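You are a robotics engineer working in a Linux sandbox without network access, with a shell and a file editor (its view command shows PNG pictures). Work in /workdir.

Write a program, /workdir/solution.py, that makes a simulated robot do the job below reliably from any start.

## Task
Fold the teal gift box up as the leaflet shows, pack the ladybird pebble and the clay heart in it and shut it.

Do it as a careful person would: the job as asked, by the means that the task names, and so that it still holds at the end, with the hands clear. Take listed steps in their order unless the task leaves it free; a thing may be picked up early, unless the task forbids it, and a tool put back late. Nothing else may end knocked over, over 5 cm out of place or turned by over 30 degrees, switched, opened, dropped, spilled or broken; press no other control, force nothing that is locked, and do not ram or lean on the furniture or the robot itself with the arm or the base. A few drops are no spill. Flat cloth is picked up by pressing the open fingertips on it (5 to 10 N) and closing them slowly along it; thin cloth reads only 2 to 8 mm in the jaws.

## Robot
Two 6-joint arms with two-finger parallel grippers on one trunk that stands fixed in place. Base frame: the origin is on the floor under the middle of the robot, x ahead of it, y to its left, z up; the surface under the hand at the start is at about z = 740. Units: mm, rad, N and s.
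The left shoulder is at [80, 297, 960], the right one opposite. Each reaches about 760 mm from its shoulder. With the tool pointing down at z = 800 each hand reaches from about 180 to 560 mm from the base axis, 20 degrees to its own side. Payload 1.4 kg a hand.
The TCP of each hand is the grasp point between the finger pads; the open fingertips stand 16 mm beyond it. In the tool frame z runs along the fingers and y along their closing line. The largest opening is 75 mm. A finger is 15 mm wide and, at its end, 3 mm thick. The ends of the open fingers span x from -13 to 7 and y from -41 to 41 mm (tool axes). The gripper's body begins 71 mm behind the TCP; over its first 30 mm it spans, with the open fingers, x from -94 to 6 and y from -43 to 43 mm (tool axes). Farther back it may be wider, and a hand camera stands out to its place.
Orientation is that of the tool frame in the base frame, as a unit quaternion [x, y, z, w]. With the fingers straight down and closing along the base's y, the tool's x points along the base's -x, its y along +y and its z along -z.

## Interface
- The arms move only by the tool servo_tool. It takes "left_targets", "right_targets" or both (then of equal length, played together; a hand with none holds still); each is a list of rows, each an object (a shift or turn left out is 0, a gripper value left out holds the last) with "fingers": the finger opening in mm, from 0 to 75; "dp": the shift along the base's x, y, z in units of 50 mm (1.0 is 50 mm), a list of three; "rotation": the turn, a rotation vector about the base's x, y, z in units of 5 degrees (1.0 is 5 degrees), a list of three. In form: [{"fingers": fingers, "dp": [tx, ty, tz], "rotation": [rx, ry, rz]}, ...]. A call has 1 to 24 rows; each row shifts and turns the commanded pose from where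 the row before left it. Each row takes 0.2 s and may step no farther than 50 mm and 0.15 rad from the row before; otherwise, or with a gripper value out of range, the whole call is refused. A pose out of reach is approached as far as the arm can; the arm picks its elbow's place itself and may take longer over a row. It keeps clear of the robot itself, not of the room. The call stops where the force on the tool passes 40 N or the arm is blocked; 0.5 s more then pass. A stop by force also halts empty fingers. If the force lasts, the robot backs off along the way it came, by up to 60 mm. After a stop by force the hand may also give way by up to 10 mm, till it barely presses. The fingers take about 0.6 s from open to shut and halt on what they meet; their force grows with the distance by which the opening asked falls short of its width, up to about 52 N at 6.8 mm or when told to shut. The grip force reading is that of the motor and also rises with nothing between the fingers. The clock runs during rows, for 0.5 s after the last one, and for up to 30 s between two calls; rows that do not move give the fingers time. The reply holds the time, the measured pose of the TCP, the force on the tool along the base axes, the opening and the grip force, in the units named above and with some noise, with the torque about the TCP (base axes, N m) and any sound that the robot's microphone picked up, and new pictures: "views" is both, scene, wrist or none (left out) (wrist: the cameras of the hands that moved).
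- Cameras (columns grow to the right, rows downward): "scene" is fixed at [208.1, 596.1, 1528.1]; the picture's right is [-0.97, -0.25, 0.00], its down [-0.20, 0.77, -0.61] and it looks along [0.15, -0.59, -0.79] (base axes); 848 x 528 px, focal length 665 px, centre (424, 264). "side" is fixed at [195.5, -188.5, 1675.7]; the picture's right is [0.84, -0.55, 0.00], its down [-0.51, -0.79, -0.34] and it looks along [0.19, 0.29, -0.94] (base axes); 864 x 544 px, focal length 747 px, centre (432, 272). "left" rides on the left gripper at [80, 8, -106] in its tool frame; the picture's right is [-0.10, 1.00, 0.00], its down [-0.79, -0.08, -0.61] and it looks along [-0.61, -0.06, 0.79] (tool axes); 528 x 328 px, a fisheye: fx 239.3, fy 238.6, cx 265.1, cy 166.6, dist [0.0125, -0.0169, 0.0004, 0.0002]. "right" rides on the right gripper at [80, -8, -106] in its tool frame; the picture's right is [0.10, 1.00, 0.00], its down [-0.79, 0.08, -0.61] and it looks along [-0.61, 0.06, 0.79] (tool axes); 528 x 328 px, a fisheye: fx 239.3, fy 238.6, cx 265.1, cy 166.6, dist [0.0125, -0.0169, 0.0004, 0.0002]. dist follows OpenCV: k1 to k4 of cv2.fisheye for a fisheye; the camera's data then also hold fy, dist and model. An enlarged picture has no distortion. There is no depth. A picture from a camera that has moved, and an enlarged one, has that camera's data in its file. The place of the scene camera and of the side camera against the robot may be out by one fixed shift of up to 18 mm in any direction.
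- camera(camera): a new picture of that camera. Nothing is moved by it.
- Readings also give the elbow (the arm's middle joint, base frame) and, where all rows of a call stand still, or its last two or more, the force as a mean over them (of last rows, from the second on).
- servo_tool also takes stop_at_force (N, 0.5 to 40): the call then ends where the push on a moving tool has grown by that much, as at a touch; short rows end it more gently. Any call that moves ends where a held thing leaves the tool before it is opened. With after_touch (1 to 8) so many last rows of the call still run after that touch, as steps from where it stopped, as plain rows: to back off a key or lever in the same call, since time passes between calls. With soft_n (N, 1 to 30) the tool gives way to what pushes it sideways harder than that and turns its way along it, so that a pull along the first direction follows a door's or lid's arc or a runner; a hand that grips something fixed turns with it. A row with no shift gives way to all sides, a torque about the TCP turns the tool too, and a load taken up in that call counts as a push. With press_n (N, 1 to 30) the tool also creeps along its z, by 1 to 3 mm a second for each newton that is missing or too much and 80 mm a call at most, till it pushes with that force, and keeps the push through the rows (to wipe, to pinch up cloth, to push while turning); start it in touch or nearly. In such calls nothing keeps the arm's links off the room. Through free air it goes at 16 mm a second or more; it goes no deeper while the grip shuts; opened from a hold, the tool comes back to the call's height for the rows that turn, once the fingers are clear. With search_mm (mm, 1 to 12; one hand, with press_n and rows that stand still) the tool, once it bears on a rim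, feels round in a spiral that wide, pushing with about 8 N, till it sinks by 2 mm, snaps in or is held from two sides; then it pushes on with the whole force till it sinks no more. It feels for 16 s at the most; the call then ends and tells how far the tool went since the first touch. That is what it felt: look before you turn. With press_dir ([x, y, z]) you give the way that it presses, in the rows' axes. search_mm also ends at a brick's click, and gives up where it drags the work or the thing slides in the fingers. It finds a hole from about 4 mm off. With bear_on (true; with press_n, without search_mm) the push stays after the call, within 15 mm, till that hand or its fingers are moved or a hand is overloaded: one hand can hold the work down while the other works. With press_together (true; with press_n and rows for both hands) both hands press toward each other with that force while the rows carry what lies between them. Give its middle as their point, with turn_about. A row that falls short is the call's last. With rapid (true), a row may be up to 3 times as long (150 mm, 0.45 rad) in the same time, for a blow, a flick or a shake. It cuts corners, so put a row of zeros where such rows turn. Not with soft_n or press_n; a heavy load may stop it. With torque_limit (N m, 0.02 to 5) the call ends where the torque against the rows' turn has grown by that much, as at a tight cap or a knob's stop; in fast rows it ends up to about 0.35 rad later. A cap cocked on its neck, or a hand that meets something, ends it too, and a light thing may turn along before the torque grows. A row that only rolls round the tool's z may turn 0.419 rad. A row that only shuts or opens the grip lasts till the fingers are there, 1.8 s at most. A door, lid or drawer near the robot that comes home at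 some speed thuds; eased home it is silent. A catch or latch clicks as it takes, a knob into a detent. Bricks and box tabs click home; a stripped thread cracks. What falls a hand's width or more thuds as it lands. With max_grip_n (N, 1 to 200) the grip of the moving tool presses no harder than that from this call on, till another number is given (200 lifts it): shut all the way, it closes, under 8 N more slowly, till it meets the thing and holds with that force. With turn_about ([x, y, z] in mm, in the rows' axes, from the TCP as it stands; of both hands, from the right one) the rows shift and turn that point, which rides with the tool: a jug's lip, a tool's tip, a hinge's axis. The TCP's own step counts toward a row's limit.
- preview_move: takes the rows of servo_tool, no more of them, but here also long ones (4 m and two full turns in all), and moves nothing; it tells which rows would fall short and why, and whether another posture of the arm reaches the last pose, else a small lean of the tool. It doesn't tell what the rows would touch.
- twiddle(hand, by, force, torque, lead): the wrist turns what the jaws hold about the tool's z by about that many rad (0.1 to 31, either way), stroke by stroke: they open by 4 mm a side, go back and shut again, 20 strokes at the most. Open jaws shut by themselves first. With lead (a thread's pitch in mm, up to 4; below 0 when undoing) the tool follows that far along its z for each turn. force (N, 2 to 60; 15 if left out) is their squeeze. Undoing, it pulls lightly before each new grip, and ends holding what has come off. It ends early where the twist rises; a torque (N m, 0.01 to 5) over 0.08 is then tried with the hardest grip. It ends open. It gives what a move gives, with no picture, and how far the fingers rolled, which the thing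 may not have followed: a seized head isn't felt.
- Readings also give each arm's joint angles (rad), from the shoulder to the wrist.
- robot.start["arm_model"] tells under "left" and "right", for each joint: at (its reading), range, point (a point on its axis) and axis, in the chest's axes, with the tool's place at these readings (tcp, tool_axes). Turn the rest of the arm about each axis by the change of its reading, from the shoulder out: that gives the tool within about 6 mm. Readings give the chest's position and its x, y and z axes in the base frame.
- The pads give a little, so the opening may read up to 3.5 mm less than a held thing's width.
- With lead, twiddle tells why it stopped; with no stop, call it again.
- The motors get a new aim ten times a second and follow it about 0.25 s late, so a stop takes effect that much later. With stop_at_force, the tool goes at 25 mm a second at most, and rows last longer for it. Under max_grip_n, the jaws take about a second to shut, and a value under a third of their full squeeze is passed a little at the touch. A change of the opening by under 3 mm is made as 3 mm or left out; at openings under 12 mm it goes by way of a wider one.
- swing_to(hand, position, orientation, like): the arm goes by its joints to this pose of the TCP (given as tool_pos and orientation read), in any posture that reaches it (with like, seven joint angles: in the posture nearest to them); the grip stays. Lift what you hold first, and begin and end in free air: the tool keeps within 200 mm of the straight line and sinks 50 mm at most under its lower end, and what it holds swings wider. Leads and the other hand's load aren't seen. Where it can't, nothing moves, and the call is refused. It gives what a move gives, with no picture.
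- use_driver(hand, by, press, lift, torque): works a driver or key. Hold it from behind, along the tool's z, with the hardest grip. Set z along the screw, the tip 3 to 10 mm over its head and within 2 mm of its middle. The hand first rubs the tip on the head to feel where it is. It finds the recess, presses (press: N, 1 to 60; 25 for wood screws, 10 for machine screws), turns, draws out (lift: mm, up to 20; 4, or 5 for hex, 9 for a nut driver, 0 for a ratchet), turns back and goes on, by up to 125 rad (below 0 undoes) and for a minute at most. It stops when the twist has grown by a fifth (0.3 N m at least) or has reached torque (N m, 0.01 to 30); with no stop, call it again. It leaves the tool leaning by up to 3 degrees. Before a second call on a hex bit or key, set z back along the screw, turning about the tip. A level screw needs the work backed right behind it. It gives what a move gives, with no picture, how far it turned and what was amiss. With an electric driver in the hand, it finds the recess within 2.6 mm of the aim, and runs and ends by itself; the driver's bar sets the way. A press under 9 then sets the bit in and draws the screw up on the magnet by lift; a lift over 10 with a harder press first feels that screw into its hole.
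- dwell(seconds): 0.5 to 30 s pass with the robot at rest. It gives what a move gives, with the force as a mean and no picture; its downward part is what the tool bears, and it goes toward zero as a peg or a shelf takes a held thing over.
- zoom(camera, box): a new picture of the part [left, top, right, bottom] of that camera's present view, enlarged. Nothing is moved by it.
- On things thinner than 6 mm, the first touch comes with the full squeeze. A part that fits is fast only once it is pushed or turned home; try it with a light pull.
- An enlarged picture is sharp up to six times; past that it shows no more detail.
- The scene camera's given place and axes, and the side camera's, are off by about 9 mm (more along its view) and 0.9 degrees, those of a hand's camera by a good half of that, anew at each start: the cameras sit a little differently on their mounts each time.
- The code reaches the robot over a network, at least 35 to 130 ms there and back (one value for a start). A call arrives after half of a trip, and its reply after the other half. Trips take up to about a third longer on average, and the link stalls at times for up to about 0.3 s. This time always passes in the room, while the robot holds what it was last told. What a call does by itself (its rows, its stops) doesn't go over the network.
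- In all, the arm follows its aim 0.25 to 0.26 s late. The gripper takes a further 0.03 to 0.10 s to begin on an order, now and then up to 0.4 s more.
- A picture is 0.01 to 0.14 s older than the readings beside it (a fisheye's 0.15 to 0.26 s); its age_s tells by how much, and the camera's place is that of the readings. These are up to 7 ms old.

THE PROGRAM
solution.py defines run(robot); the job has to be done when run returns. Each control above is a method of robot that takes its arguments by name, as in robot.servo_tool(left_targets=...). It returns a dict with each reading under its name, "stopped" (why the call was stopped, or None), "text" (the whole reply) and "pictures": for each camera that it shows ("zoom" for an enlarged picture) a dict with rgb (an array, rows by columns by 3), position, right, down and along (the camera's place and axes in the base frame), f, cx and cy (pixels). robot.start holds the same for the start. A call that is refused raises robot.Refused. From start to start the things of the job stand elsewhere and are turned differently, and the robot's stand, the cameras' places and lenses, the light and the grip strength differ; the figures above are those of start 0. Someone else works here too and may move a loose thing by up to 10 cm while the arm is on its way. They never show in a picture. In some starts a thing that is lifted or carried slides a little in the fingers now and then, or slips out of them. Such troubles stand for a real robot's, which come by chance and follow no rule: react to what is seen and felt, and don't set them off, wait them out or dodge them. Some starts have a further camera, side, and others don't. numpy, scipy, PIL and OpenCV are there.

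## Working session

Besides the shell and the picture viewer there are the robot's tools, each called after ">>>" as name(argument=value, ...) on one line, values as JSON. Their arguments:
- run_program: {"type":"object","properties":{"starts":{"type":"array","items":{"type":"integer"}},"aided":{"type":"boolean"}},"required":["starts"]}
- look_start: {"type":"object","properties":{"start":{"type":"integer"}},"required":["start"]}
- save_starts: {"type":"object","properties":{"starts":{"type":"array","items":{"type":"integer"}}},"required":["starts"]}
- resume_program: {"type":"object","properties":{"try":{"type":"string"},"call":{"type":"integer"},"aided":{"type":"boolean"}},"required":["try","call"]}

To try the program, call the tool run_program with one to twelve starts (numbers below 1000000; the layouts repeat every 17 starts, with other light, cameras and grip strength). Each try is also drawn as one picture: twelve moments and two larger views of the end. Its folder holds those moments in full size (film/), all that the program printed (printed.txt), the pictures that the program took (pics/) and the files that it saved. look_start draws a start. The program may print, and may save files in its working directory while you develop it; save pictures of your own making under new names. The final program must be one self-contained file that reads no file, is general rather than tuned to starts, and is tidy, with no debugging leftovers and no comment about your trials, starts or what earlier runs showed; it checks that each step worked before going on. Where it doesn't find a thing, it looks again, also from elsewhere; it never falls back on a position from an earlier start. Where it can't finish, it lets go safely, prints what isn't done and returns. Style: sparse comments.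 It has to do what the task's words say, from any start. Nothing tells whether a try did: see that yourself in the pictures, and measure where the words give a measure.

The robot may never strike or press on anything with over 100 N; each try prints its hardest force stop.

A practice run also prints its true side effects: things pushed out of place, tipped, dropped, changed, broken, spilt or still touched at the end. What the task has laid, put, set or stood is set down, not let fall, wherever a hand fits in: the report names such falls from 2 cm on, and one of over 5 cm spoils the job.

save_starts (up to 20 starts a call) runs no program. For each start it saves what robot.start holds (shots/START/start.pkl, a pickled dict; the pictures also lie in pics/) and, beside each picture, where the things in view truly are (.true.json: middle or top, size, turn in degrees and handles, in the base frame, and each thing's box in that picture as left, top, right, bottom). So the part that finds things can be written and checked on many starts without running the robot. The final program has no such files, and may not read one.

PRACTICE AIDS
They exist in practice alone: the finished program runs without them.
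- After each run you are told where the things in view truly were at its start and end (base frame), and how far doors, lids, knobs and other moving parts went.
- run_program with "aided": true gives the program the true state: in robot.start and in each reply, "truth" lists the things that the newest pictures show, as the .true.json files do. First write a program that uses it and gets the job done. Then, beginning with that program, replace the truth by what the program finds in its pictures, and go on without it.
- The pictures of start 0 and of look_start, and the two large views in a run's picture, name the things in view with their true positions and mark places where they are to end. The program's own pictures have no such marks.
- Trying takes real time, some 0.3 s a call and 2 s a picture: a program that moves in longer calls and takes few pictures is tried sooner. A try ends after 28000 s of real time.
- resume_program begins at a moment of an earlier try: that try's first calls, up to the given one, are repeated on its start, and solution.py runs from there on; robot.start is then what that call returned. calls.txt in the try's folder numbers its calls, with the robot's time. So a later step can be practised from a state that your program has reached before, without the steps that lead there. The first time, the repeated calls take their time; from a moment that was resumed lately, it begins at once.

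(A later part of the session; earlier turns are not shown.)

>>> run_program(starts=[795980,386587,928429,501441,871243,926324,828439,692525,134314,620770,966517,379457])

```text
start 795980: the program ran to its end; ended at 1006 s after 501 calls; force stops 1, the hardest at 40 N; side effects: none; picture: runs/138_start795980/film.png
truly, at the start (base frame, mm): teal gift box middle [442.0, -62.0, 741.0], turned -59.0 degrees; ladybird pebble middle [575.0, 180.0, 751.0], turned 153.0 degrees; teal gift box inside top [446.0, -60.0, 743.0], turned -59.0 degrees; clay heart middle [496.0, -356.0, 748.0], turned 162.0 degrees; teal gift box right front ear middle [427.0, -189.0, 741.0], turned to -0.0 degrees (shut 90.0, open 0.0); teal gift box right wall top middle [518.0, -189.0, 741.0], turned to -0.0 degrees (shut 90.0, open 0.0); teal gift box front wall middle [374.0, -102.0, 741.0], turned to 0.0 degrees (shut 90.0, open 0.0); teal gift box right inner wall middle [535.0, -217.0, 741.0], turned to -0.0 degrees (shut 90.0, open 0.0); teal gift box right outer wall middle [500.0, -160.0, 741.0], turned to -0.0 degrees (shut 90.0, open 0.0); mercury ball middle [423.0, 613.0, 773.0], turned -170.0 degrees; white one-by-four window frame middle [372.0, -543.0, 761.0], turned 93.0 degrees; teal gift box right back ear middle [561.0, -109.0, 741.0], turned to 0.0 degrees (shut 90.0, open 0.0); teal gift box left front ear middle [323.0, -15.0, 741.0], turned to -0.0 degrees (shut 90.0, open 0.0); teal gift box back wall middle [511.0, -21.0, 741.0], turned to -0.0 degrees (shut 90.0, open 0.0); pink two-by-three brick middle [524.0, -535.0, 752.0], turned -88.0 degrees; orange three-by-eight building plate middle [449.0, -575.0, 745.0], turned 89.0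 degrees
truly, at the end (base frame, mm): teal gift box middle [433.0, 0.0, 741.0], turned -85.0 degrees; ladybird pebble middle [431.0, 25.0, 754.0], turned -173.0 degrees; teal gift box inside top [437.0, 0.0, 743.0], turned -85.0 degrees; clay heart middle [434.0, -21.0, 751.0], turned 144.0 degrees; teal gift box left wall top middle [426.0, 80.0, 802.0], turned to 92.6 degrees (shut 90.0, open 0.0); teal gift box right wall top middle [440.0, -80.0, 802.0], turned to 91.3 degrees (shut 90.0, open 0.0); teal gift box right front ear middle [412.0, -82.0, 771.0], turned to 89.8 degrees (shut 90.0, open 0.0); teal gift box left outer wall middle [426.0, 83.0, 772.0], turned to 89.6 degrees (shut 90.0, open 0.0); teal gift box right outer wall middle [440.0, -84.0, 772.0], turned to 89.6 degrees (shut 90.0, open 0.0); teal gift box left front ear middle [398.0, 77.0, 771.0], turned to 90.0 degrees (shut 90.0, open 0.0); teal gift box left inner wall middle [426.0, 76.0, 773.0], turned to 86.7 degrees (shut 90.0, open 0.0); teal gift box left lid wing middle [428.0, 70.0, 780.0], turned to 94.6 degrees (shut 90.0, open 0.0); teal gift box right inner wall middle [439.0, -76.0, 773.0], turned to 88.0 degrees (shut 90.0, open 0.0); teal gift box right lid wing middle [440.0, -71.0, 780.0], turned to 93.8 degrees (shut 90.0, open 0.0); teal gift box left back ear middle [453.0, 82.0, 770.0], turned to 90.1 degrees (shut 90.0, open 0.0); teal gift box right back ear middle [467.0, -78.0, 770.0], turned to 89.4 degrees (shut 90.0, open 0.0)
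truly, parts that move: teal gift box right front ear turns from 90 (shut) to 0 (open) degrees: -0 at the start, -0 to 171.2 on the way, 89.8 at the end; teal gift box right wall top turns from 90 (shut) to 0 (open) degrees: -0 at the start, -0 to 94 on the way, 91.3 at the end; teal gift box front wall turns from 90 (shut) to 0 (open) degrees: 0 at the start, 0 to 123.6 on the way, 89.3 at the end; teal gift box right inner wall turns from 90 (shut) to 0 (open) degrees: -0 at the start, -0 to 138.9 on the way, 88 at the end; teal gift box right outer wall turns from 90 (shut) to 0 (open) degrees: -0 at the start, -0.1 to 90.5 on the way, 89.6 at the end; teal gift box right back ear turns from 90 (shut) to 0 (open) degrees: 0 at the start, -0.7 to 159.2 on the way, 89.4 at the end; teal gift box left front ear turns from 90 (shut) to 0 (open) degrees: -0 at the start, -0 to 170.7 on the way, 90 at the end; teal gift box back wall turns from 90 (shut) to 0 (open) degrees: -0 at the start, -0 to 93 on the way, 91.1 at the end

start 386587: the program ran to its end; ended at 1268 s after 730 calls; force stops 0; side effects: none; picture: runs/138_start386587/film.png
truly, at the start (base frame, mm): teal gift box middle [364.0, -8.0, 741.0], turned -98.0 degrees; ladybird pebble middle [286.0, 249.0, 751.0], turned -126.0 degrees; teal gift box inside top [368.0, -8.0, 743.0], turned -98.0 degrees; clay heart middle [290.0, -398.0, 748.0], turned -104.0 degrees; teal gift box right wall top middle [345.0, -154.0, 741.0], turned to -0.0 degrees (shut 90.0, open 0.0); teal gift box right inner wall middle [340.0, -187.0, 741.0], turned to -0.0 degrees (shut 90.0, open 0.0); teal gift box right front ear middle [273.0, -98.0, 741.0], turned to -0.0 degrees (shut 90.0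, open 0.0); teal gift box right outer wall middle [349.0, -121.0, 741.0], turned to -0.0 degrees (shut 90.0, open 0.0); teal gift box left front ear middle [300.0, 103.0, 741.0], turned to -0.0 degrees (shut 90.0, open 0.0); teal gift box front wall middle [286.0, 3.0, 741.0], turned to 0.0 degrees (shut 90.0, open 0.0); teal gift box left outer wall middle [379.0, 105.0, 741.0], turned to -0.0 degrees (shut 90.0, open 0.0); teal gift box right back ear middle [428.0, -118.0, 741.0], turned to 0.0 degrees (shut 90.0, open 0.0); teal gift box left wall top middle [384.0, 139.0, 741.0], turned to -0.0 degrees (shut 90.0, open 0.0); teal gift box left inner wall middle [388.0, 172.0, 741.0], turned to -0.0 degrees (shut 90.0, open 0.0); teal gift box left back ear middle [455.0, 82.0, 741.0], turned to 0.0 degrees (shut 90.0, open 0.0); teal gift box back wall middle [443.0, -18.0, 741.0], turned to -0.0 degrees (shut 90.0, open 0.0)
truly, at the end (base frame, mm): teal gift box middle [432.0, -7.0, 741.0], turned -91.0 degrees; ladybird pebble middle [432.0, 19.0, 754.0], turned -3.0 degrees; teal gift box inside top [436.0, -7.0, 743.0], turned -91.0 degrees; clay heart middle [290.0, -398.0, 748.0], turned -104.0 degrees; teal gift box right lid wing middle [481.0, -102.0, 850.0], turned to 0.3 degrees (shut 90.0, open 0.0); teal gift box right wall top middle [431.0, -87.0, 802.0], turned to 93.0 degrees (shut 90.0, open 0.0); teal gift box left lid wing middle [485.0, 86.0, 850.0], turned to 0.0 degrees (shut 90.0, open 0.0); teal gift box left wall top middle [434.0, 74.0, 803.0], turned to 89.7 degrees (shut 90.0, open 0.0); teal gift box right front ear middle [403.0, -86.0, 770.0], turned to 89.9 degrees (shut 90.0, open 0.0); teal gift box right outer wall middle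 [431.0, -90.0, 772.0], turned to 89.6 degrees (shut 90.0, open 0.0); teal gift box right inner wall middle [431.0, -83.0, 772.0], turned to 86.4 degrees (shut 90.0, open 0.0); teal gift box left front ear middle [407.0, 74.0, 770.0], turned to 89.4 degrees (shut 90.0, open 0.0); teal gift box left outer wall middle [434.0, 77.0, 772.0], turned to 89.5 degrees (shut 90.0, open 0.0); teal gift box right back ear middle [459.0, -87.0, 771.0], turned to 89.7 degrees (shut 90.0, open 0.0); teal gift box left inner wall middle [434.0, 70.0, 773.0], turned to 89.6 degrees (shut 90.0, open 0.0); teal gift box left back ear middle [462.0, 73.0, 771.0], turned to 89.4 degrees (shut 90.0, open 0.0)
truly, parts that move: teal gift box right wall top turns from 90 (shut) to 0 (open) degrees: -0 at the start, -0 to 94 on the way, 93 at the end; teal gift box right inner wall turns from 90 (shut) to 0 (open) degrees: -0 at the start, -0 to 138.5 on the way, 86.4 at the end; teal gift box right front ear turns from 90 (shut) to 0 (open) degrees: -0 at the start, -0 to 171.8 on the way, 89.9 at the end; teal gift box right outer wall turns from 90 (shut) to 0 (open) degrees: -0 at the start, -0.1 to 90.5 on the way, 89.6 at the end; teal gift box left front ear turns from 90 (shut) to 0 (open) degrees: -0 at the start, -0 to 166.1 on the way, 89.4 at the end; teal gift box front wall turns from 90 (shut) to 0 (open) degrees: 0 at the start, 0 to 123.6 on the way, 90.2 at the end; teal gift box left outer wall turns from 90 (shut) to 0 (open) degrees: -0 at the start, -1.6 to 90.5 on the way, 89.5 at the end; teal gift box right back ear turns from 90 (shut) to 0 (open) degrees: 0 at the start, -0.6 to 166.8 on the way, 89.7 at the end
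Stopped because the clay heart isn't to be seen. Not done: packing the pebble and the heart, folding the lid's flaps, shutting the lid.

start 928429: the program ran to its end; ended at 1132 s after 566 calls; force stops 2, the hardest at 52 N; side effects: none; picture: runs/138_start928429/film.png
truly, at the start (base frame, mm): teal gift box middle [309.0, -129.0, 741.0], turned -100.0 degrees; ladybird pebble middle [437.0, 144.0, 751.0], turned -143.0 degrees; teal gift box inside top [313.0, -130.0, 743.0], turned -100.0 degrees; clay heart middle [444.0, -338.0, 748.0], turned 18.0 degrees; teal gift box right back ear middle [368.0, -243.0, 741.0], turned to 0.0 degrees (shut 90.0, open 0.0); teal gift box right lid wing middle [447.0, -250.0, 741.0], turned to 0.0 degrees (shut 90.0, open 0.0); teal gift box right wall top middle [283.0, -274.0, 741.0], turned to -0.0 degrees (shut 90.0, open 0.0); teal gift box right inner wall middle [277.0, -307.0, 741.0], turned to -0.0 degrees (shut 90.0, open 0.0); teal gift box right outer wall middle [289.0, -241.0, 741.0], turned to -0.0 degrees (shut 90.0, open 0.0); mercury ball middle [323.0, 563.0, 773.0], turned -170.0 degrees; teal gift box back wall middle [388.0, -143.0, 741.0], turned to -0.0 degrees (shut 90.0, open 0.0); teal gift box lid middle [464.0, -157.0, 741.0], turned to -0.0 degrees (shut 90.0, open 0.0); teal gift box right front ear middle [214.0, -214.0, 741.0], turned to -0.0 degrees (shut 90.0, open 0.0); neptune ball middle [473.0, 563.0, 781.0], turned -170.0 degrees; teal gift box tuck flap middle [537.0, -171.0, 741.0], turned to -0.0 degrees (shut 90.0, open 0.0); painting block middle [398.0, 595.0, 750.0], turned -90.0 degrees
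truly, at the end (base frame, mm): teal gift box middle [439.0, -24.0, 741.0], turned -92.0 degrees; ladybird pebble middle [441.0, 1.0, 754.0], turned 179.0 degrees; teal gift box inside top [443.0, -25.0, 743.0], turned -92.0 degrees; clay heart middle [441.0, -54.0, 751.0], turned -45.0 degrees; teal gift box right wall top middle [436.0, -105.0, 802.0], turned to 90.8 degrees (shut 90.0, open 0.0); teal gift box right front ear middle [408.0, -104.0, 771.0], turned to 89.5 degrees (shut 90.0, open 0.0); teal gift box right outer wall middle [436.0, -108.0, 772.0], turned to 89.5 degrees (shut 90.0, open 0.0); teal gift box right inner wall middle [437.0, -101.0, 773.0], turned to 88.5 degrees (shut 90.0, open 0.0); teal gift box right lid wing middle [438.0, -94.0, 778.0], turned to 95.5 degrees (shut 90.0, open 0.0); teal gift box right back ear middle [463.0, -105.0, 770.0], turned to 89.4 degrees (shut 90.0, open 0.0); teal gift box left wall top middle [442.0, 56.0, 802.0], turned to 92.7 degrees (shut 90.0, open 0.0); teal gift box left front ear middle [414.0, 56.0, 771.0], turned to 90.0 degrees (shut 90.0, open 0.0); teal gift box left outer wall middle [442.0, 59.0, 772.0], turned to 89.6 degrees (shut 90.0, open 0.0); teal gift box left inner wall middle [442.0, 52.0, 773.0], turned to 86.6 degrees (shut 90.0, open 0.0); teal gift box left lid wing middle [443.0, 46.0, 778.0], turned to 93.1 degrees (shut 90.0, open 0.0); teal gift box lid middle [439.0, -24.0, 800.0], turned to 91.5 degrees (shut 90.0, open 0.0)
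truly, parts that move: teal gift box right back ear turns from 90 (shut) to 0 (open) degrees: 0 at the start, -0.7 to 166 on the way, 89.4 at the end; teal gift box right lid wing turns from 90 (shut) to 0 (open) degrees: 0 at the start, -0.1 to 165.2 on the way, 95.5 at the end; teal gift box right wall top turns from 90 (shut) to 0 (open) degrees: -0 at the start, -0.1 to 93.1 on the way, 90.8 at the end; teal gift box right inner wall turns from 90 (shut) to 0 (open) degrees: -0 at the start, -0 to 137 on the way, 88.5 at the end; teal gift box right outer wall turns from 90 (shut) to 0 (open) degrees: -0 at the start, -0.1 to 90.6 on the way, 89.5 at the end; teal gift box back wall turns from 90 (shut) to 0 (open) degrees: -0 at the start, -0 to 93 on the way, 91.2 at the end; teal gift box lid turns from 90 (shut) to 0 (open) degrees: -0 at the start, -4.5 to 91.5 on the way, 91.5 at the end; teal gift box right front ear turns from 90 (shut) to 0 (open) degrees: -0 at the start, -0 to 171.4 on the way, 89.5 at the end

start 501441: the program ran to its end; ended at 1099 s after 552 calls; force stops 0; side effects: none; picture: runs/138_start501441/film.png
truly, at the start (base frame, mm): teal gift box middle [432.0, 18.0, 741.0], turned 142.0 degrees; ladybird pebble middle [470.0, 266.0, 751.0], turned 176.0 degrees; teal gift box inside top [429.0, 15.0, 743.0], turned 142.0 degrees; clay heart middle [474.0, -302.0, 748.0], turned -17.0 degrees; teal gift box right front ear middle [400.0, 142.0, 741.0], turned to -0.0 degrees (shut 90.0, open 0.0); teal gift box right inner wall middle [290.0, 130.0, 741.0], turned to -0.0 degrees (shut 90.0, open 0.0); teal gift box right wall top middle [316.0, 110.0, 741.0], turned to -0.0 degrees (shut 90.0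, open 0.0); teal gift box right outer wall middle [342.0, 89.0, 741.0], turned to -0.0 degrees (shut 90.0, open 0.0); teal gift box front wall middle [481.0, 81.0, 741.0], turned to 0.0 degrees (shut 90.0, open 0.0); teal gift box right back ear middle [304.0, 20.0, 741.0], turned to 0.0 degrees (shut 90.0, open 0.0); white one-by-four window frame middle [422.0, -443.0, 761.0], turned 93.0 degrees; black one-by-two brick middle [418.0, -524.0, 752.0], turned -88.0 degrees; teal gift box back wall middle [383.0, -44.0, 741.0], turned to -0.0 degrees (shut 90.0, open 0.0); teal gift box right lid wing middle [261.0, -47.0, 741.0], turned to -0.0 degrees (shut 90.0, open 0.0); teal gift box left front ear middle [560.0, 17.0, 741.0], turned to -0.0 degrees (shut 90.0, open 0.0); orange three-by-eight building plate middle [499.0, -475.0, 745.0], turned 89.0 degrees
truly, at the end (base frame, mm): teal gift box middle [424.0, 1.0, 741.0], turned -90.0 degrees; ladybird pebble middle [426.0, 25.0, 754.0], turned -178.0 degrees; teal gift box inside top [428.0, 1.0, 743.0], turned -90.0 degrees; clay heart middle [428.0, -29.0, 751.0], turned -43.0 degrees; teal gift box right wall top middle [424.0, -79.0, 802.0], turned to 91.8 degrees (shut 90.0, open 0.0); teal gift box left wall top middle [423.0, 81.0, 802.0], turned to 92.7 degrees (shut 90.0, open 0.0); teal gift box right outer wall middle [424.0, -83.0, 772.0], turned to 89.6 degrees (shut 90.0, open 0.0); teal gift box left front ear middle [395.0, 81.0, 771.0], turned to 90.0 degrees (shut 90.0, open 0.0); teal gift box right inner wall middle [424.0, -75.0, 773.0], turned to 87.5 degrees (shut 90.0, open 0.0); teal gift box left outer wall middle [423.0, 84.0, 772.0], turned to 89.6 degrees (shut 90.0, open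 0.0); teal gift box right lid wing middle [426.0, -69.0, 778.0], turned to 95.2 degrees (shut 90.0, open 0.0); teal gift box left inner wall middle [423.0, 77.0, 773.0], turned to 86.6 degrees (shut 90.0, open 0.0); teal gift box right back ear middle [451.0, -79.0, 770.0], turned to 89.4 degrees (shut 90.0, open 0.0); teal gift box left lid wing middle [425.0, 71.0, 778.0], turned to 95.0 degrees (shut 90.0, open 0.0); teal gift box left back ear middle [450.0, 81.0, 770.0], turned to 90.1 degrees (shut 90.0, open 0.0); white one-by-four window frame middle [422.0, -443.0, 761.0], turned 93.0 degrees
truly, parts that move: teal gift box right front ear turns from 90 (shut) to 0 (open) degrees: -0 at the start, -0 to 171.9 on the way, 89.4 at the end; teal gift box right inner wall turns from 90 (shut) to 0 (open) degrees: -0 at the start, -0 to 136.3 on the way, 87.5 at the end; teal gift box right wall top turns from 90 (shut) to 0 (open) degrees: -0 at the start, -0.1 to 94 on the way, 91.8 at the end; teal gift box right outer wall turns from 90 (shut) to 0 (open) degrees: -0 at the start, -0.1 to 90.5 on the way, 89.6 at the end; teal gift box front wall turns from 90 (shut) to 0 (open) degrees: 0 at the start, 0 to 123.5 on the way, 89.2 at the end; teal gift box right back ear turns from 90 (shut) to 0 (open) degrees: 0 at the start, -0.8 to 165.1 on the way, 89.4 at the end; teal gift box back wall turns from 90 (shut) to 0 (open) degrees: -0 at the start, -0 to 93 on the way, 91.2 at the end; teal gift box right lid wing turns from 90 (shut) to 0 (open) degrees: -0 at the start, -0 to 164.5 on the way, 95.2 at the end

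start 871243: the program ran to its end; ended at 1227 s after 620 calls; force stops 1, the hardest at 40 N; side effects: none; picture: runs/138_start871243/film.png
truly, at the start (base frame, mm): teal gift box middle [509.0, -59.0, 741.0], turned 89.0 degrees; ladybird pebble middle [409.0, 195.0, 751.0], turned -150.0 degrees; teal gift box inside top [505.0, -59.0, 743.0], turned 89.0 degrees; clay heart middle [355.0, -268.0, 748.0], turned -180.0 degrees; teal gift box left lid wing middle [351.0, -151.0, 741.0], turned to 0.0 degrees (shut 90.0, open 0.0); teal gift box left back ear middle [430.0, -159.0, 741.0], turned to 0.0 degrees (shut 90.0, open 0.0); teal gift box lid middle [352.0, -57.0, 741.0], turned to -0.0 degrees (shut 90.0, open 0.0); teal gift box back wall middle [430.0, -58.0, 741.0], turned to -0.0 degrees (shut 90.0, open 0.0); teal gift box tuck flap middle [278.0, -56.0, 741.0], turned to -0.0 degrees (shut 90.0, open 0.0); teal gift box left outer wall middle [508.0, -173.0, 741.0], turned to -0.0 degrees (shut 90.0, open 0.0); teal gift box left wall top middle [508.0, -207.0, 741.0], turned to -0.0 degrees (shut 90.0, open 0.0); mercury ball middle [373.0, 563.0, 773.0], turned -170.0 degrees; teal gift box left inner wall middle [507.0, -240.0, 741.0], turned to -0.0 degrees (shut 90.0, open 0.0); teal gift box right lid wing middle [353.0, 37.0, 741.0], turned to 0.0 degrees (shut 90.0, open 0.0); teal gift box right back ear middle [432.0, 43.0, 741.0], turned to 0.0 degrees (shut 90.0, open 0.0); teal gift box left front ear middle [586.0, -161.0, 741.0], turned to -0.0 degrees (shut 90.0, open 0.0)
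truly, at the end (base frame, mm): teal gift box middle [437.0, -47.0, 741.0], turned -93.0 degrees; ladybird pebble middle [439.0, -21.0, 754.0], turned 17.0 degrees; teal gift box inside top [441.0, -47.0, 743.0], turned -93.0 degrees; clay heart middle [434.0, -66.0, 751.0], turned 136.0 degrees; teal gift box right wall top middle [433.0, -127.0, 802.0], turned to 90.6 degrees (shut 90.0, open 0.0); teal gift box right front ear middle [405.0, -125.0, 771.0], turned to 89.4 degrees (shut 90.0, open 0.0); teal gift box right outer wall middle [432.0, -130.0, 772.0], turned to 89.5 degrees (shut 90.0, open 0.0); teal gift box right inner wall middle [433.0, -123.0, 773.0], turned to 88.7 degrees (shut 90.0, open 0.0); teal gift box right lid wing middle [435.0, -117.0, 778.0], turned to 93.8 degrees (shut 90.0, open 0.0); teal gift box right back ear middle [460.0, -128.0, 770.0], turned to 89.4 degrees (shut 90.0, open 0.0); teal gift box lid middle [438.0, -47.0, 800.0], turned to 91.5 degrees (shut 90.0, open 0.0); teal gift box left wall top middle [442.0, 33.0, 802.0], turned to 92.7 degrees (shut 90.0, open 0.0); teal gift box front wall middle [388.0, -44.0, 772.0], turned to 89.2 degrees (shut 90.0, open 0.0); teal gift box tuck flap middle [391.0, -44.0, 771.0], turned to 88.1 degrees (shut 90.0, open 0.0); teal gift box left front ear middle [414.0, 35.0, 771.0], turned to 90.0 degrees (shut 90.0, open 0.0); teal gift box left outer wall middle [442.0, 37.0, 772.0], turned to 89.6 degrees (shut 90.0, open 0.0)
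truly, parts that move: teal gift box left lid wing turns from 90 (shut) to 0 (open) degrees: 0 at the start, -7.7 to 162.9 on the way, 93.7 at the end; teal gift box left back ear turns from 90 (shut) to 0 (open) degrees: 0 at the start, -0.5 to 170.9 on the way, 90 at the end; teal gift box lid turns from 90 (shut) to 0 (open) degrees: -0 at the start, -5.1 to 91.5 on the way, 91.5 at the end; teal gift box back wall turns from 90 (shut) to 0 (open) degrees: -0 at the start, -0 to 93 on the way, 91.2 at the end; teal gift box tuck flap turns from 90 (shut) to 0 (open) degrees: -0 at the start, -0 to 123.7 on the way, 88.1 at the end; teal gift box left outer wall turns from 90 (shut) to 0 (open) degrees: -0 at the start, -1 to 90.4 on the way, 89.6 at the end; teal gift box left wall top turns from 90 (shut) to 0 (open) degrees: -0 at the start, -0.3 to 94.1 on the way, 92.7 at the end; teal gift box left inner wall turns from 90 (shut) to 0 (open) degrees: -0 at the start, -0 to 138.7 on the way, 86.6 at the end

start 926324: the program ran to its end; ended at 1066 s after 526 calls; force stops 0; side effects: none; picture: runs/138_start926324/film.png
truly, at the start (base frame, mm): teal gift box middle [487.0, 58.0, 741.0], turned -80.0 degrees; ladybird pebble middle [484.0, 374.0, 751.0], turned 109.0 degrees; teal gift box inside top [491.0, 59.0, 743.0], turned -80.0 degrees; clay heart middle [560.0, -196.0, 748.0], turned -106.0 degrees; black one-by-two brick middle [468.0, -474.0, 752.0], turned -88.0 degrees; white one-by-four window frame middle [472.0, -393.0, 761.0], turned 93.0 degrees; orange three-by-eight building plate middle [549.0, -425.0, 745.0], turned 89.0 degrees; pink two-by-three brick middle [623.0, -463.0, 752.0], turned 89.0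 degrees; mercury ball middle [523.0, 763.0, 773.0], turned -170.0 degrees; pink two-by-three brick middle [624.0, -385.0, 752.0], turned -88.0 degrees; white two-by-three brick middle [689.0, -480.0, 752.0], turned 93.0 degrees; white two-by-three brick middle [688.0, -562.0, 752.0], turned 88.0 degrees; light blue two-by-four brick middle [687.0, -394.0, 752.0], turned -87.0 degrees; teal gift box left inner wall middle [456.0, 236.0, 741.0], turned to -0.0 degrees (shut 90.0, open 0.0); painting block middle [598.0, 795.0, 750.0], turned -90.0 degrees; teal gift box right inner wall middle [518.0, -120.0, 741.0], turned to -0.0 degrees (shut 90.0, open 0.0)
truly, at the end (base frame, mm): teal gift box middle [422.0, 1.0, 741.0], turned -88.0 degrees; ladybird pebble middle [422.0, 27.0, 754.0], turned -177.0 degrees; teal gift box inside top [426.0, 1.0, 743.0], turned -88.0 degrees; clay heart middle [425.0, -30.0, 751.0], turned -39.0 degrees; teal gift box right wall top middle [424.0, -79.0, 803.0], turned to 90.2 degrees (shut 90.0, open 0.0); teal gift box left wall top middle [420.0, 81.0, 802.0], turned to 92.8 degrees (shut 90.0, open 0.0); teal gift box right front ear middle [396.0, -80.0, 771.0], turned to 89.4 degrees (shut 90.0, open 0.0); teal gift box right outer wall middle [424.0, -82.0, 772.0], turned to 89.5 degrees (shut 90.0, open 0.0); teal gift box left outer wall middle [420.0, 85.0, 772.0], turned to 89.6 degrees (shut 90.0, open 0.0); teal gift box left front ear middle [392.0, 80.0, 771.0], turned to 90.0 degrees (shut 90.0, open 0.0); teal gift box right inner wall middle [424.0, -75.0, 773.0], turned to 89.1 degrees (shut 90.0, open 0.0); teal gift box right lid wing middle [426.0, -69.0, 778.0], turned to 94.1 degrees (shut 90.0, open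 0.0); teal gift box left inner wall middle [420.0, 78.0, 773.0], turned to 86.5 degrees (shut 90.0, open 0.0); teal gift box right back ear middle [451.0, -78.0, 770.0], turned to 89.5 degrees (shut 90.0, open 0.0); teal gift box left lid wing middle [422.0, 71.0, 778.0], turned to 95.1 degrees (shut 90.0, open 0.0); white one-by-four window frame middle [472.0, -393.0, 761.0], turned 93.0 degrees
truly, parts that move: teal gift box left inner wall turns from 90 (shut) to 0 (open) degrees: -0 at the start, -0 to 137 on the way, 86.5 at the end; teal gift box right inner wall turns from 90 (shut) to 0 (open) degrees: -0 at the start, -0 to 140 on the way, 89.1 at the end; teal gift box left front ear turns from 90 (shut) to 0 (open) degrees: -0 at the start, -0 to 171.8 on the way, 90 at the end; teal gift box left wall top turns from 90 (shut) to 0 (open) degrees: -0 at the start, -0.4 to 94.1 on the way, 92.8 at the end; teal gift box left outer wall turns from 90 (shut) to 0 (open) degrees: -0 at the start, -1.7 to 90.5 on the way, 89.6 at the end; teal gift box front wall turns from 90 (shut) to 0 (open) degrees: 0 at the start, 0 to 123.2 on the way, 89.2 at the end; teal gift box left back ear turns from 90 (shut) to 0 (open) degrees: 0 at the start, -0.8 to 170 on the way, 90.1 at the end; teal gift box right front ear turns from 90 (shut) to 0 (open) degrees: -0 at the start, -0 to 171.9 on the way, 89.4 at the end

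start 828439: the program ran to its end; ended at 1144 s after 577 calls; force stops 0; side effects: none; picture: runs/138_start828439/film.png
truly, at the start (base frame, mm): teal gift box middle [323.0, -4.0, 741.0], turned -64.0 degrees; ladybird pebble middle [442.0, 220.0, 751.0], turned 170.0 degrees; teal gift box inside top [326.0, -3.0, 743.0], turned -64.0 degrees; clay heart middle [434.0, -254.0, 748.0], turned -10.0 degrees; teal gift box right inner wall middle [402.0, -167.0, 741.0], turned to -0.0 degrees (shut 90.0, open 0.0); teal gift box right wall top middle [387.0, -137.0, 741.0], turned to -0.0 degrees (shut 90.0, open 0.0); teal gift box right outer wall middle [372.0, -107.0, 741.0], turned to -0.0 degrees (shut 90.0, open 0.0); teal gift box right front ear middle [297.0, -129.0, 741.0], turned to -0.0 degrees (shut 90.0, open 0.0); teal gift box right back ear middle [437.0, -61.0, 741.0], turned to 0.0 degrees (shut 90.0, open 0.0); teal gift box left wall top middle [258.0, 129.0, 741.0], turned to -0.0 degrees (shut 90.0, open 0.0); teal gift box left outer wall middle [273.0, 98.0, 741.0], turned to -0.0 degrees (shut 90.0, open 0.0); teal gift box left inner wall middle [244.0, 158.0, 741.0], turned to -0.0 degrees (shut 90.0, open 0.0); teal gift box left back ear middle [349.0, 121.0, 741.0], turned to 0.0 degrees (shut 90.0, open 0.0); teal gift box left lid wing middle [423.0, 149.0, 741.0], turned to 0.0 degrees (shut 90.0, open 0.0); teal gift box front wall middle [251.0, -39.0, 741.0], turned to 0.0 degrees (shut 90.0, open 0.0); teal gift box left front ear middle [208.0, 53.0, 741.0], turned to -0.0 degrees (shut 90.0, open 0.0)
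truly, at the end (base frame, mm): teal gift box middle [419.0, 7.0, 741.0], turned -88.0 degrees; teal gift box inside top [423.0, 8.0, 743.0], turned -88.0 degrees; clay heart middle [420.0, -23.0, 751.0], turned -42.0 degrees; teal gift box left wall top middle [417.0, 88.0, 802.0], turned to 92.9 degrees (shut 90.0, open 0.0); teal gift box right wall top middle [422.0, -73.0, 802.0], turned to 91.7 degrees (shut 90.0, open 0.0); teal gift box left outer wall middle [417.0, 91.0, 772.0], turned to 89.6 degrees (shut 90.0, open 0.0); teal gift box left front ear middle [389.0, 87.0, 771.0], turned to 89.9 degrees (shut 90.0, open 0.0); teal gift box left inner wall middle [417.0, 84.0, 772.0], turned to 86.4 degrees (shut 90.0, open 0.0); teal gift box right front ear middle [393.0, -73.0, 771.0], turned to 89.4 degrees (shut 90.0, open 0.0); teal gift box left lid wing middle [419.0, 78.0, 778.0], turned to 94.9 degrees (shut 90.0, open 0.0); teal gift box right outer wall middle [422.0, -76.0, 772.0], turned to 89.6 degrees (shut 90.0, open 0.0); teal gift box left back ear middle [444.0, 88.0, 770.0], turned to 90.1 degrees (shut 90.0, open 0.0); teal gift box right inner wall middle [421.0, -69.0, 773.0], turned to 87.7 degrees (shut 90.0, open 0.0); teal gift box right lid wing middle [423.0, -63.0, 778.0], turned to 94.2 degrees (shut 90.0, open 0.0); teal gift box right back ear middle [449.0, -72.0, 770.0], turned to 89.5 degrees (shut 90.0, open 0.0); white one-by-four window frame middle [322.0, -443.0, 761.0], turned 93.0 degrees
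truly, parts that move: teal gift box right inner wall turns from 90 (shut) to 0 (open) degrees: -0 at the start, -0 to 137.1 on the way, 87.7 at the end; teal gift box right wall top turns from 90 (shut) to 0 (open) degrees: -0 at the start, -0.1 to 94 on the way, 91.7 at the end; teal gift box right outer wall turns from 90 (shut) to 0 (open) degrees: -0 at the start, -0.1 to 90.5 on the way, 89.6 at the end; teal gift box right front ear turns from 90 (shut) to 0 (open) degrees: -0 at the start, -0 to 172 on the way, 89.4 at the end; teal gift box right back ear turns from 90 (shut) to 0 (open) degrees: 0 at the start, -0.8 to 165.9 on the way, 89.5 at the end; teal gift box left wall top turns from 90 (shut) to 0 (open) degrees: -0 at the start, -0.3 to 94.2 on the way, 92.9 at the end; teal gift box left outer wall turns from 90 (shut) to 0 (open) degrees: -0 at the start, -1.5 to 90.5 on the way, 89.6 at the end; teal gift box left inner wall turns from 90 (shut) to 0 (open) degrees: -0 at the start, -0 to 136.9 on the way, 86.4 at the end

start 692525: the program ran to its end; ended at 1125 s after 550 calls; force stops 1, the hardest at 40 N; side effects: none; picture: runs/138_start692525/film.png
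truly, at the start (base frame, mm): teal gift box middle [411.0, -40.0, 741.0], turned 98.0 degrees; ladybird pebble middle [541.0, 274.0, 751.0], turned 123.0 degrees; teal gift box inside top [407.0, -40.0, 743.0], turned 98.0 degrees; clay heart middle [537.0, -362.0, 748.0], turned -79.0 degrees; white one-by-four window frame middle [372.0, -493.0, 761.0], turned 93.0 degrees; black one-by-two brick middle [368.0, -574.0, 752.0], turned -88.0 degrees; teal gift box right back ear middle [320.0, 50.0, 741.0], turned to 0.0 degrees (shut 90.0, open 0.0); orange three-by-eight building plate middle [449.0, -525.0, 745.0], turned 89.0 degrees; teal gift box right wall top middle [391.0, 107.0, 741.0], turned to -0.0 degrees (shut 90.0, open 0.0); teal gift box right inner wall middle [386.0, 139.0, 741.0], turned to -0.0 degrees (shut 90.0, open 0.0); teal gift box right outer wall middle [395.0, 73.0, 741.0], turned to -0.0 degrees (shut 90.0, open 0.0); teal gift box right lid wing middle [243.0, 31.0, 741.0], turned to 0.0 degrees (shut 90.0, open 0.0); teal gift box back wall middle [333.0, -51.0, 741.0], turned to -0.0 degrees (shut 90.0, open 0.0); teal gift box right front ear middle [474.0, 71.0, 741.0], turned to -0.0 degrees (shut 90.0, open 0.0); pink two-by-three brick middle [523.0, -563.0, 752.0], turned 89.0 degrees; teal gift box lid middle [255.0, -62.0, 741.0], turned to -0.0 degrees (shut 90.0, open 0.0)
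truly, at the end (base frame, mm): teal gift box middle [422.0, -1.0, 741.0], turned -91.0 degrees; ladybird pebble middle [427.0, 23.0, 754.0], turned 176.0 degrees; teal gift box inside top [426.0, -1.0, 743.0], turned -91.0 degrees; clay heart middle [425.0, -30.0, 751.0], turned -42.0 degrees; teal gift box right wall top middle [421.0, -81.0, 802.0], turned to 91.5 degrees (shut 90.0, open 0.0); teal gift box left wall top middle [423.0, 79.0, 802.0], turned to 92.7 degrees (shut 90.0, open 0.0); teal gift box left front ear middle [395.0, 79.0, 771.0], turned to 90.0 degrees (shut 90.0, open 0.0); teal gift box right outer wall middle [421.0, -85.0, 772.0], turned to 89.5 degrees (shut 90.0, open 0.0); teal gift box left outer wall middle [423.0, 82.0, 772.0], turned to 89.6 degrees (shut 90.0, open 0.0); teal gift box right inner wall middle [421.0, -78.0, 773.0], turned to 87.8 degrees (shut 90.0, open 0.0); teal gift box left inner wall middle [423.0, 75.0, 773.0], turned to 86.6 degrees (shut 90.0, open 0.0); teal gift box right lid wing middle [423.0, -71.0, 778.0], turned to 94.4 degrees (shut 90.0, open 0.0); teal gift box left lid wing middle [425.0, 69.0, 778.0], turned to 94.2 degrees (shut 90.0, open 0.0); teal gift box right back ear middle [448.0, -82.0, 770.0], turned to 89.4 degrees (shut 90.0, open 0.0); teal gift box left back ear middle [450.0, 78.0, 770.0], turned to 90.0 degrees (shut 90.0, open 0.0); teal gift box lid middle [422.0, -1.0, 800.0], turned to 91.5 degrees (shut 90.0, open 0.0)
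truly, parts that move: teal gift box right back ear turns from 90 (shut) to 0 (open) degrees: 0 at the start, -0.7 to 162.7 on the way, 89.4 at the end; teal gift box right wall top turns from 90 (shut) to 0 (open) degrees: -0 at the start, -0 to 94 on the way, 91.5 at the end; teal gift box right inner wall turns from 90 (shut) to 0 (open) degrees: -0 at the start, -0 to 137.4 on the way, 87.8 at the end; teal gift box right outer wall turns from 90 (shut) to 0 (open) degrees: -0 at the start, -0.1 to 90.5 on the way, 89.5 at the end; teal gift box right lid wing turns from 90 (shut) to 0 (open) degrees: 0 at the start, 0 to 163.1 on the way, 94.4 at the end; teal gift box back wall turns from 90 (shut) to 0 (open) degrees: -0 at the start, -0.1 to 93 on the way, 91.2 at the end; teal gift box right front ear turns from 90 (shut) to 0 (open) degrees: -0 at the start, -0.1 to 171.9 on the way, 89.4 at the end; teal gift box lid turns from 90 (shut) to 0 (open) degrees: -0 at the start, -4.2 to 91.5 on the way, 91.5 at the end

start 134314: the program ran to its end; ended at 1027 s after 527 calls; force stops 0; side effects: none; picture: runs/138_start134314/film.png
truly, at the start (base frame, mm): teal gift box middle [399.0, 114.0, 741.0], turned -90.0 degrees; ladybird pebble middle [596.0, 260.0, 751.0], turned -159.0 degrees; teal gift box inside top [403.0, 114.0, 743.0], turned -90.0 degrees; clay heart middle [479.0, -266.0, 748.0], turned 64.0 degrees; teal gift box right inner wall middle [399.0, -67.0, 741.0], turned to -0.0 degrees (shut 90.0, open 0.0); teal gift box right wall top middle [399.0, -34.0, 741.0], turned to -0.0 degrees (shut 90.0, open 0.0); mercury ball middle [423.0, 663.0, 773.0], turned -170.0 degrees; teal gift box right front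 ear middle [321.0, 13.0, 741.0], turned to -0.0 degrees (shut 90.0, open 0.0); teal gift box right outer wall middle [399.0, 0.0, 741.0], turned to -0.0 degrees (shut 90.0, open 0.0); teal gift box right back ear middle [477.0, 13.0, 741.0], turned to 0.0 degrees (shut 90.0, open 0.0); teal gift box front wall middle [320.0, 114.0, 741.0], turned to 0.0 degrees (shut 90.0, open 0.0); painting block middle [498.0, 695.0, 750.0], turned -90.0 degrees; neptune ball middle [573.0, 663.0, 781.0], turned -170.0 degrees; teal gift box right lid wing middle [556.0, 19.0, 741.0], turned to 0.0 degrees (shut 90.0, open 0.0); teal gift box back wall middle [479.0, 114.0, 741.0], turned to -0.0 degrees (shut 90.0, open 0.0); teal gift box left inner wall middle [400.0, 295.0, 741.0], turned to -0.0 degrees (shut 90.0, open 0.0)
truly, at the end (base frame, mm): teal gift box middle [440.0, 2.0, 741.0], turned -90.0 degrees; ladybird pebble middle [438.0, 27.0, 754.0], turned -179.0 degrees; teal gift box inside top [444.0, 2.0, 743.0], turned -90.0 degrees; clay heart middle [439.0, -27.0, 751.0], turned -45.0 degrees; teal gift box left wall top middle [441.0, 82.0, 802.0], turned to 92.8 degrees (shut 90.0, open 0.0); teal gift box right wall top middle [440.0, -78.0, 802.0], turned to 91.7 degrees (shut 90.0, open 0.0); teal gift box left front ear middle [413.0, 82.0, 771.0], turned to 90.0 degrees (shut 90.0, open 0.0); teal gift box left outer wall middle [441.0, 86.0, 772.0], turned to 89.6 degrees (shut 90.0, open 0.0); teal gift box right front ear middle [412.0, -78.0, 771.0], turned to 89.4 degrees (shut 90.0, open 0.0); teal gift box right outer wall middle [440.0, -81.0, 772.0], turned to 89.5 degrees (shut 90.0, open 0.0); teal gift box left inner wall middle [441.0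, 79.0, 773.0], turned to 86.5 degrees (shut 90.0, open 0.0); teal gift box left lid wing middle [442.0, 73.0, 778.0], turned to 92.5 degrees (shut 90.0, open 0.0); teal gift box right inner wall middle [440.0, -74.0, 773.0], turned to 87.6 degrees (shut 90.0, open 0.0); teal gift box right lid wing middle [441.0, -68.0, 778.0], turned to 94.7 degrees (shut 90.0, open 0.0); teal gift box left back ear middle [468.0, 82.0, 770.0], turned to 90.0 degrees (shut 90.0, open 0.0); teal gift box right back ear middle [467.0, -78.0, 770.0], turned to 89.4 degrees (shut 90.0, open 0.0)
truly, parts that move: teal gift box right inner wall turns from 90 (shut) to 0 (open) degrees: -0 at the start, -0 to 140.3 on the way, 87.6 at the end; teal gift box right wall top turns from 90 (shut) to 0 (open) degrees: -0 at the start, -0.1 to 93.8 on the way, 91.7 at the end; teal gift box right front ear turns from 90 (shut) to 0 (open) degrees: -0 at the start, -0 to 171.9 on the way, 89.4 at the end; teal gift box right outer wall turns from 90 (shut) to 0 (open) degrees: -0 at the start, -0.1 to 90.5 on the way, 89.5 at the end; teal gift box right back ear turns from 90 (shut) to 0 (open) degrees: 0 at the start, -0.8 to 166.4 on the way, 89.4 at the end; teal gift box front wall turns from 90 (shut) to 0 (open) degrees: 0 at the start, 0 to 124.5 on the way, 89.2 at the end; teal gift box right lid wing turns from 90 (shut) to 0 (open) degrees: 0 at the start, -0.1 to 163.8 on the way, 94.7 at the end; teal gift box back wall turns from 90 (shut) to 0 (open) degrees: -0 at the start, -0 to 93 on the way, 91.2 at the end

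start 620770: the program ran to its end; ended at 999 s after 512 calls; force stops 0; side effects: none; picture: runs/138_start620770/film.png
truly, at the start (base frame, mm): teal gift box middle [329.0, -65.0, 741.0], turned -66.0 degrees; ladybird pebble middle [378.0, 255.0, 751.0], turned -70.0 degrees; teal gift box inside top [333.0, -63.0, 743.0], turned -66.0 degrees; clay heart middle [424.0, -325.0, 748.0], turned -148.0 degrees; teal gift box left wall top middle [268.0, 70.0, 741.0], turned to -0.0 degrees (shut 90.0, open 0.0); teal gift box left outer wall middle [282.0, 39.0, 741.0], turned to -0.0 degrees (shut 90.0, open 0.0); teal gift box left inner wall middle [255.0, 100.0, 741.0], turned to -0.0 degrees (shut 90.0, open 0.0); teal gift box left back ear middle [359.0, 60.0, 741.0], turned to 0.0 degrees (shut 90.0, open 0.0); teal gift box left front ear middle [216.0, -4.0, 741.0], turned to -0.0 degrees (shut 90.0, open 0.0); white one-by-four window frame middle [322.0, -493.0, 761.0], turned 93.0 degrees; teal gift box back wall middle [402.0, -32.0, 741.0], turned to -0.0 degrees (shut 90.0, open 0.0); teal gift box front wall middle [257.0, -97.0, 741.0], turned to 0.0 degrees (shut 90.0, open 0.0); teal gift box left lid wing middle [434.0, 86.0, 741.0], turned to 0.0 degrees (shut 90.0, open 0.0); black one-by-two brick middle [318.0, -574.0, 752.0], turned -88.0 degrees; teal gift box lid middle [473.0, 0.0, 741.0], turned to -0.0 degrees (shut 90.0, open 0.0); orange three-by-eight building plate middle [399.0, -525.0, 745.0], turned 89.0 degrees
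truly, at the end (base frame, mm): teal gift box middle [423.0, -4.0, 741.0], turned -89.0 degrees; ladybird pebble middle [420.0, 21.0, 754.0], turned 6.0 degrees; teal gift box inside top [427.0, -4.0, 743.0], turned -89.0 degrees; clay heart middle [419.0, -24.0, 751.0], turned 141.0 degrees; teal gift box left wall top middle [421.0, 76.0, 803.0], turned to 89.4 degrees (shut 90.0, open 0.0); teal gift box right wall top middle [424.0, -85.0, 802.0], turned to 91.7 degrees (shut 90.0, open 0.0); teal gift box left outer wall middle [421.0, 79.0, 772.0], turned to 89.6 degrees (shut 90.0, open 0.0); teal gift box left front ear middle [393.0, 75.0, 771.0], turned to 89.7 degrees (shut 90.0, open 0.0); teal gift box left inner wall middle [421.0, 72.0, 773.0], turned to 90.0 degrees (shut 90.0, open 0.0); teal gift box right front ear middle [396.0, -85.0, 771.0], turned to 89.4 degrees (shut 90.0, open 0.0); teal gift box left lid wing middle [423.0, 66.0, 778.0], turned to 95.3 degrees (shut 90.0, open 0.0); teal gift box right outer wall middle [424.0, -88.0, 772.0], turned to 89.6 degrees (shut 90.0, open 0.0); teal gift box left back ear middle [448.0, 76.0, 770.0], turned to 89.7 degrees (shut 90.0, open 0.0); teal gift box right inner wall middle [424.0, -81.0, 773.0], turned to 87.6 degrees (shut 90.0, open 0.0); teal gift box right lid wing middle [426.0, -74.0, 778.0], turned to 95.8 degrees (shut 90.0, open 0.0); teal gift box right back ear middle [451.0, -84.0, 770.0], turned to 89.4 degrees (shut 90.0, open 0.0)
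truly, parts that move: teal gift box left wall top turns from 90 (shut) to 0 (open) degrees: -0 at the start, -0.3 to 92.9 on the way, 89.4 at the end; teal gift box left outer wall turns from 90 (shut) to 0 (open) degrees: -0 at the start, -1.3 to 90.5 on the way, 89.6 at the end; teal gift box left inner wall turns from 90 (shut) to 0 (open) degrees: -0 at the start, -0 to 136.6 on the way, 90 at the end; teal gift box left back ear turns from 90 (shut) to 0 (open) degrees: 0 at the start, -0.7 to 167.7 on the way, 89.7 at the end; teal gift box left front ear turns from 90 (shut) to 0 (open) degrees: -0 at the start, -0 to 170.8 on the way, 89.7 at the end; teal gift box back wall turns from 90 (shut) to 0 (open) degrees: -0 at the start, -0 to 93 on the way, 91.2 at the end; teal gift box front wall turns from 90 (shut) to 0 (open) degrees: 0 at the start, 0 to 125 on the way, 89.2 at the end; teal gift box left lid wing turns from 90 (shut) to 0 (open) degrees: 0 at the start, 0 to 164.2 on the way, 95.3 at the end

start 966517: the program ran to its end; ended at 1134 s after 584 calls; force stops 1, the hardest at 58 N; side effects: none; picture: runs/138_start966517/film.png
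truly, at the start (base frame, mm): teal gift box middle [510.0, 73.0, 741.0], turned 116.0 degrees; ladybird pebble middle [507.0, 266.0, 751.0], turned 7.0 degrees; teal gift box inside top [506.0, 71.0, 743.0], turned 116.0 degrees; clay heart middle [466.0, -190.0, 748.0], turned -73.0 degrees; white one-by-four window frame middle [422.0, -493.0, 761.0], turned 93.0 degrees; black one-by-two brick middle [418.0, -574.0, 752.0], turned -88.0 degrees; orange three-by-eight building plate middle [499.0, -525.0, 745.0], turned 89.0 degrees; mercury ball middle [473.0, 663.0, 773.0], turned -170.0 degrees; pink two-by-three brick middle [574.0, -485.0, 752.0], turned -88.0 degrees; pink two-by-three brick middle [574.0, -562.0, 752.0], turned 89.0 degrees; teal gift box right inner wall middle [431.0, 235.0, 741.0], turned to -0.0 degrees (shut 90.0, open 0.0); teal gift box right wall top middle [445.0, 206.0, 741.0], turned to -0.0 degrees (shut 90.0, open 0.0); light blue two-by-four brick middle [638.0, -493.0, 752.0], turned -87.0 degrees
truly, at the end (base frame, mm): teal gift box middle [421.0, 0.0, 741.0], turned -91.0 degrees; ladybird pebble middle [421.0, 25.0, 754.0], turned 0.0 degrees; teal gift box inside top [425.0, 0.0, 743.0], turned -91.0 degrees; clay heart middle [422.0, -29.0, 751.0], turned -43.0 degrees; teal gift box left wall top middle [422.0, 80.0, 803.0], turned to 89.4 degrees (shut 90.0, open 0.0); teal gift box right wall top middle [420.0, -81.0, 802.0], turned to 92.6 degrees (shut 90.0, open 0.0); teal gift box left outer wall middle [422.0, 83.0, 772.0], turned to 89.6 degrees (shut 90.0, open 0.0); teal gift box left front ear middle [394.0, 80.0, 771.0], turned to 90.0 degrees (shut 90.0, open 0.0); teal gift box left inner wall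 middle [422.0, 76.0, 773.0], turned to 89.9 degrees (shut 90.0, open 0.0); teal gift box left lid wing middle [424.0, 70.0, 778.0], turned to 94.7 degrees (shut 90.0, open 0.0); teal gift box right outer wall middle [420.0, -84.0, 772.0], turned to 89.6 degrees (shut 90.0, open 0.0); teal gift box right front ear middle [392.0, -80.0, 771.0], turned to 89.5 degrees (shut 90.0, open 0.0); teal gift box left back ear middle [449.0, 79.0, 770.0], turned to 90.0 degrees (shut 90.0, open 0.0); teal gift box right inner wall middle [420.0, -77.0, 773.0], turned to 86.7 degrees (shut 90.0, open 0.0); teal gift box right lid wing middle [421.0, -71.0, 778.0], turned to 94.7 degrees (shut 90.0, open 0.0); teal gift box right back ear middle [447.0, -81.0, 770.0], turned to 89.4 degrees (shut 90.0, open 0.0)
truly, parts that move: teal gift box right inner wall turns from 90 (shut) to 0 (open) degrees: -0 at the start, -0 to 114.2 on the way, 86.7 at the end; teal gift box right wall top turns from 90 (shut) to 0 (open) degrees: -0 at the start, -0.1 to 94.1 on the way, 92.6 at the end; teal gift box right back ear turns from 90 (shut) to 0 (open) degrees: 0 at the start, -0.4 to 167.3 on the way, 89.4 at the end; teal gift box right outer wall turns from 90 (shut) to 0 (open) degrees: -0 at the start, -0.1 to 90.4 on the way, 89.6 at the end; teal gift box right lid wing turns from 90 (shut) to 0 (open) degrees: 0 at the start, 0 to 163.3 on the way, 94.7 at the end; teal gift box right front ear turns from 90 (shut) to 0 (open) degrees: -0 at the start, -0 to 171.9 on the way, 89.5 at the end; teal gift box back wall turns from 90 (shut) to 0 (open) degrees: -0 at the start, -0 to 93 on the way, 91.2 at the end; teal gift box lid turns from 90 (shut) to 0 (open) degrees: -0 at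 the start, -4.2 to 91.5 on the way, 91.5 at the end

start 379457: the program ran to its end; ended at 1152 s after 586 calls; force stops 2, the hardest at 40 N; side effects: none; picture: runs/138_start379457/film.png
truly, at the start (base frame, mm): teal gift box middle [275.0, 98.0, 741.0], turned -55.0 degrees; ladybird pebble middle [363.0, 325.0, 751.0], turned -64.0 degrees; teal gift box inside top [279.0, 100.0, 743.0], turned -55.0 degrees; clay heart middle [402.0, -165.0, 748.0], turned -148.0 degrees; teal gift box left lid wing middle [351.0, 265.0, 741.0], turned to 0.0 degrees (shut 90.0, open 0.0); teal gift box right front ear middle [269.0, -30.0, 741.0], turned to -0.0 degrees (shut 90.0, open 0.0); teal gift box left back ear middle [282.0, 226.0, 741.0], turned to 0.0 degrees (shut 90.0, open 0.0); teal gift box right outer wall middle [340.0, 4.0, 741.0], turned to -0.0 degrees (shut 90.0, open 0.0); teal gift box right wall top middle [360.0, -24.0, 741.0], turned to -0.0 degrees (shut 90.0, open 0.0); teal gift box lid middle [405.0, 188.0, 741.0], turned to -0.0 degrees (shut 90.0, open 0.0); teal gift box tuck flap middle [465.0, 230.0, 741.0], turned to -0.0 degrees (shut 90.0, open 0.0); teal gift box front wall middle [210.0, 53.0, 741.0], turned to 0.0 degrees (shut 90.0, open 0.0); teal gift box right inner wall middle [379.0, -51.0, 741.0], turned to -0.0 degrees (shut 90.0, open 0.0); teal gift box back wall middle [341.0, 143.0, 741.0], turned to -0.0 degrees (shut 90.0, open 0.0); teal gift box right back ear middle [397.0, 59.0, 741.0], turned to 0.0 degrees (shut 90.0, open 0.0); teal gift box left wall top middle [191.0, 219.0, 741.0], turned to -0.0 degrees (shut 90.0, open 0.0)
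truly, at the end (base frame, mm): teal gift box middle [440.0, 5.0, 741.0], turned -92.0 degrees; ladybird pebble middle [440.0, 32.0, 754.0], turned 1.0 degrees; clay heart middle [437.0, -14.0, 751.0], turned 135.0 degrees; teal gift box left wall top middle [443.0, 85.0, 803.0], turned to 88.4 degrees (shut 90.0, open 0.0); teal gift box right wall top middle [437.0, -75.0, 802.0], turned to 91.4 degrees (shut 90.0, open 0.0); teal gift box left front ear middle [415.0, 86.0, 771.0], turned to 90.0 degrees (shut 90.0, open 0.0); teal gift box left outer wall middle [443.0, 88.0, 772.0], turned to 89.6 degrees (shut 90.0, open 0.0); teal gift box right front ear middle [409.0, -74.0, 771.0], turned to 89.4 degrees (shut 90.0, open 0.0); teal gift box right outer wall middle [437.0, -79.0, 772.0], turned to 89.5 degrees (shut 90.0, open 0.0); teal gift box left inner wall middle [443.0, 81.0, 773.0], turned to 90.9 degrees (shut 90.0, open 0.0); teal gift box left lid wing middle [444.0, 76.0, 778.0], turned to 91.8 degrees (shut 90.0, open 0.0); teal gift box right inner wall middle [437.0, -71.0, 773.0], turned to 88.0 degrees (shut 90.0, open 0.0); teal gift box right lid wing middle [439.0, -65.0, 778.0], turned to 95.0 degrees (shut 90.0, open 0.0); teal gift box left back ear middle [470.0, 84.0, 770.0], turned to 90.0 degrees (shut 90.0, open 0.0); pink two-by-three brick middle [424.0, -435.0, 752.0], turned -88.0 degrees; light blue two-by-four brick middle [488.0, -443.0, 752.0], turned -87.0 degrees
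truly, parts that move: teal gift box left lid wing turns from 90 (shut) to 0 (open) degrees: 0 at the start, -6.2 to 159.1 on the way, 91.8 at the end; teal gift box right front ear turns from 90 (shut) to 0 (open) degrees: -0 at the start, -0 to 171.9 on the way, 89.4 at the end; teal gift box left back ear turns from 90 (shut) to 0 (open) degrees: 0 at the start, -1 to 172 on the way, 90 at the end; teal gift box right outer wall turns from 90 (shut) to 0 (open) degrees: -0 at the start, -0.1 to 90.7 on the way, 89.5 at the end; teal gift box right wall top turns from 90 (shut) to 0 (open) degrees: -0 at the start, -0.1 to 93.2 on the way, 91.4 at the end; teal gift box lid turns from 90 (shut) to 0 (open) degrees: -0 at the start, -3.7 to 91.5 on the way, 91.5 at the end; teal gift box tuck flap turns from 90 (shut) to 0 (open) degrees: -0 at the start, -0.2 to 122.2 on the way, 88.1 at the end; teal gift box front wall turns from 90 (shut) to 0 (open) degrees: 0 at the start, 0 to 129 on the way, 89.2 at the end
```

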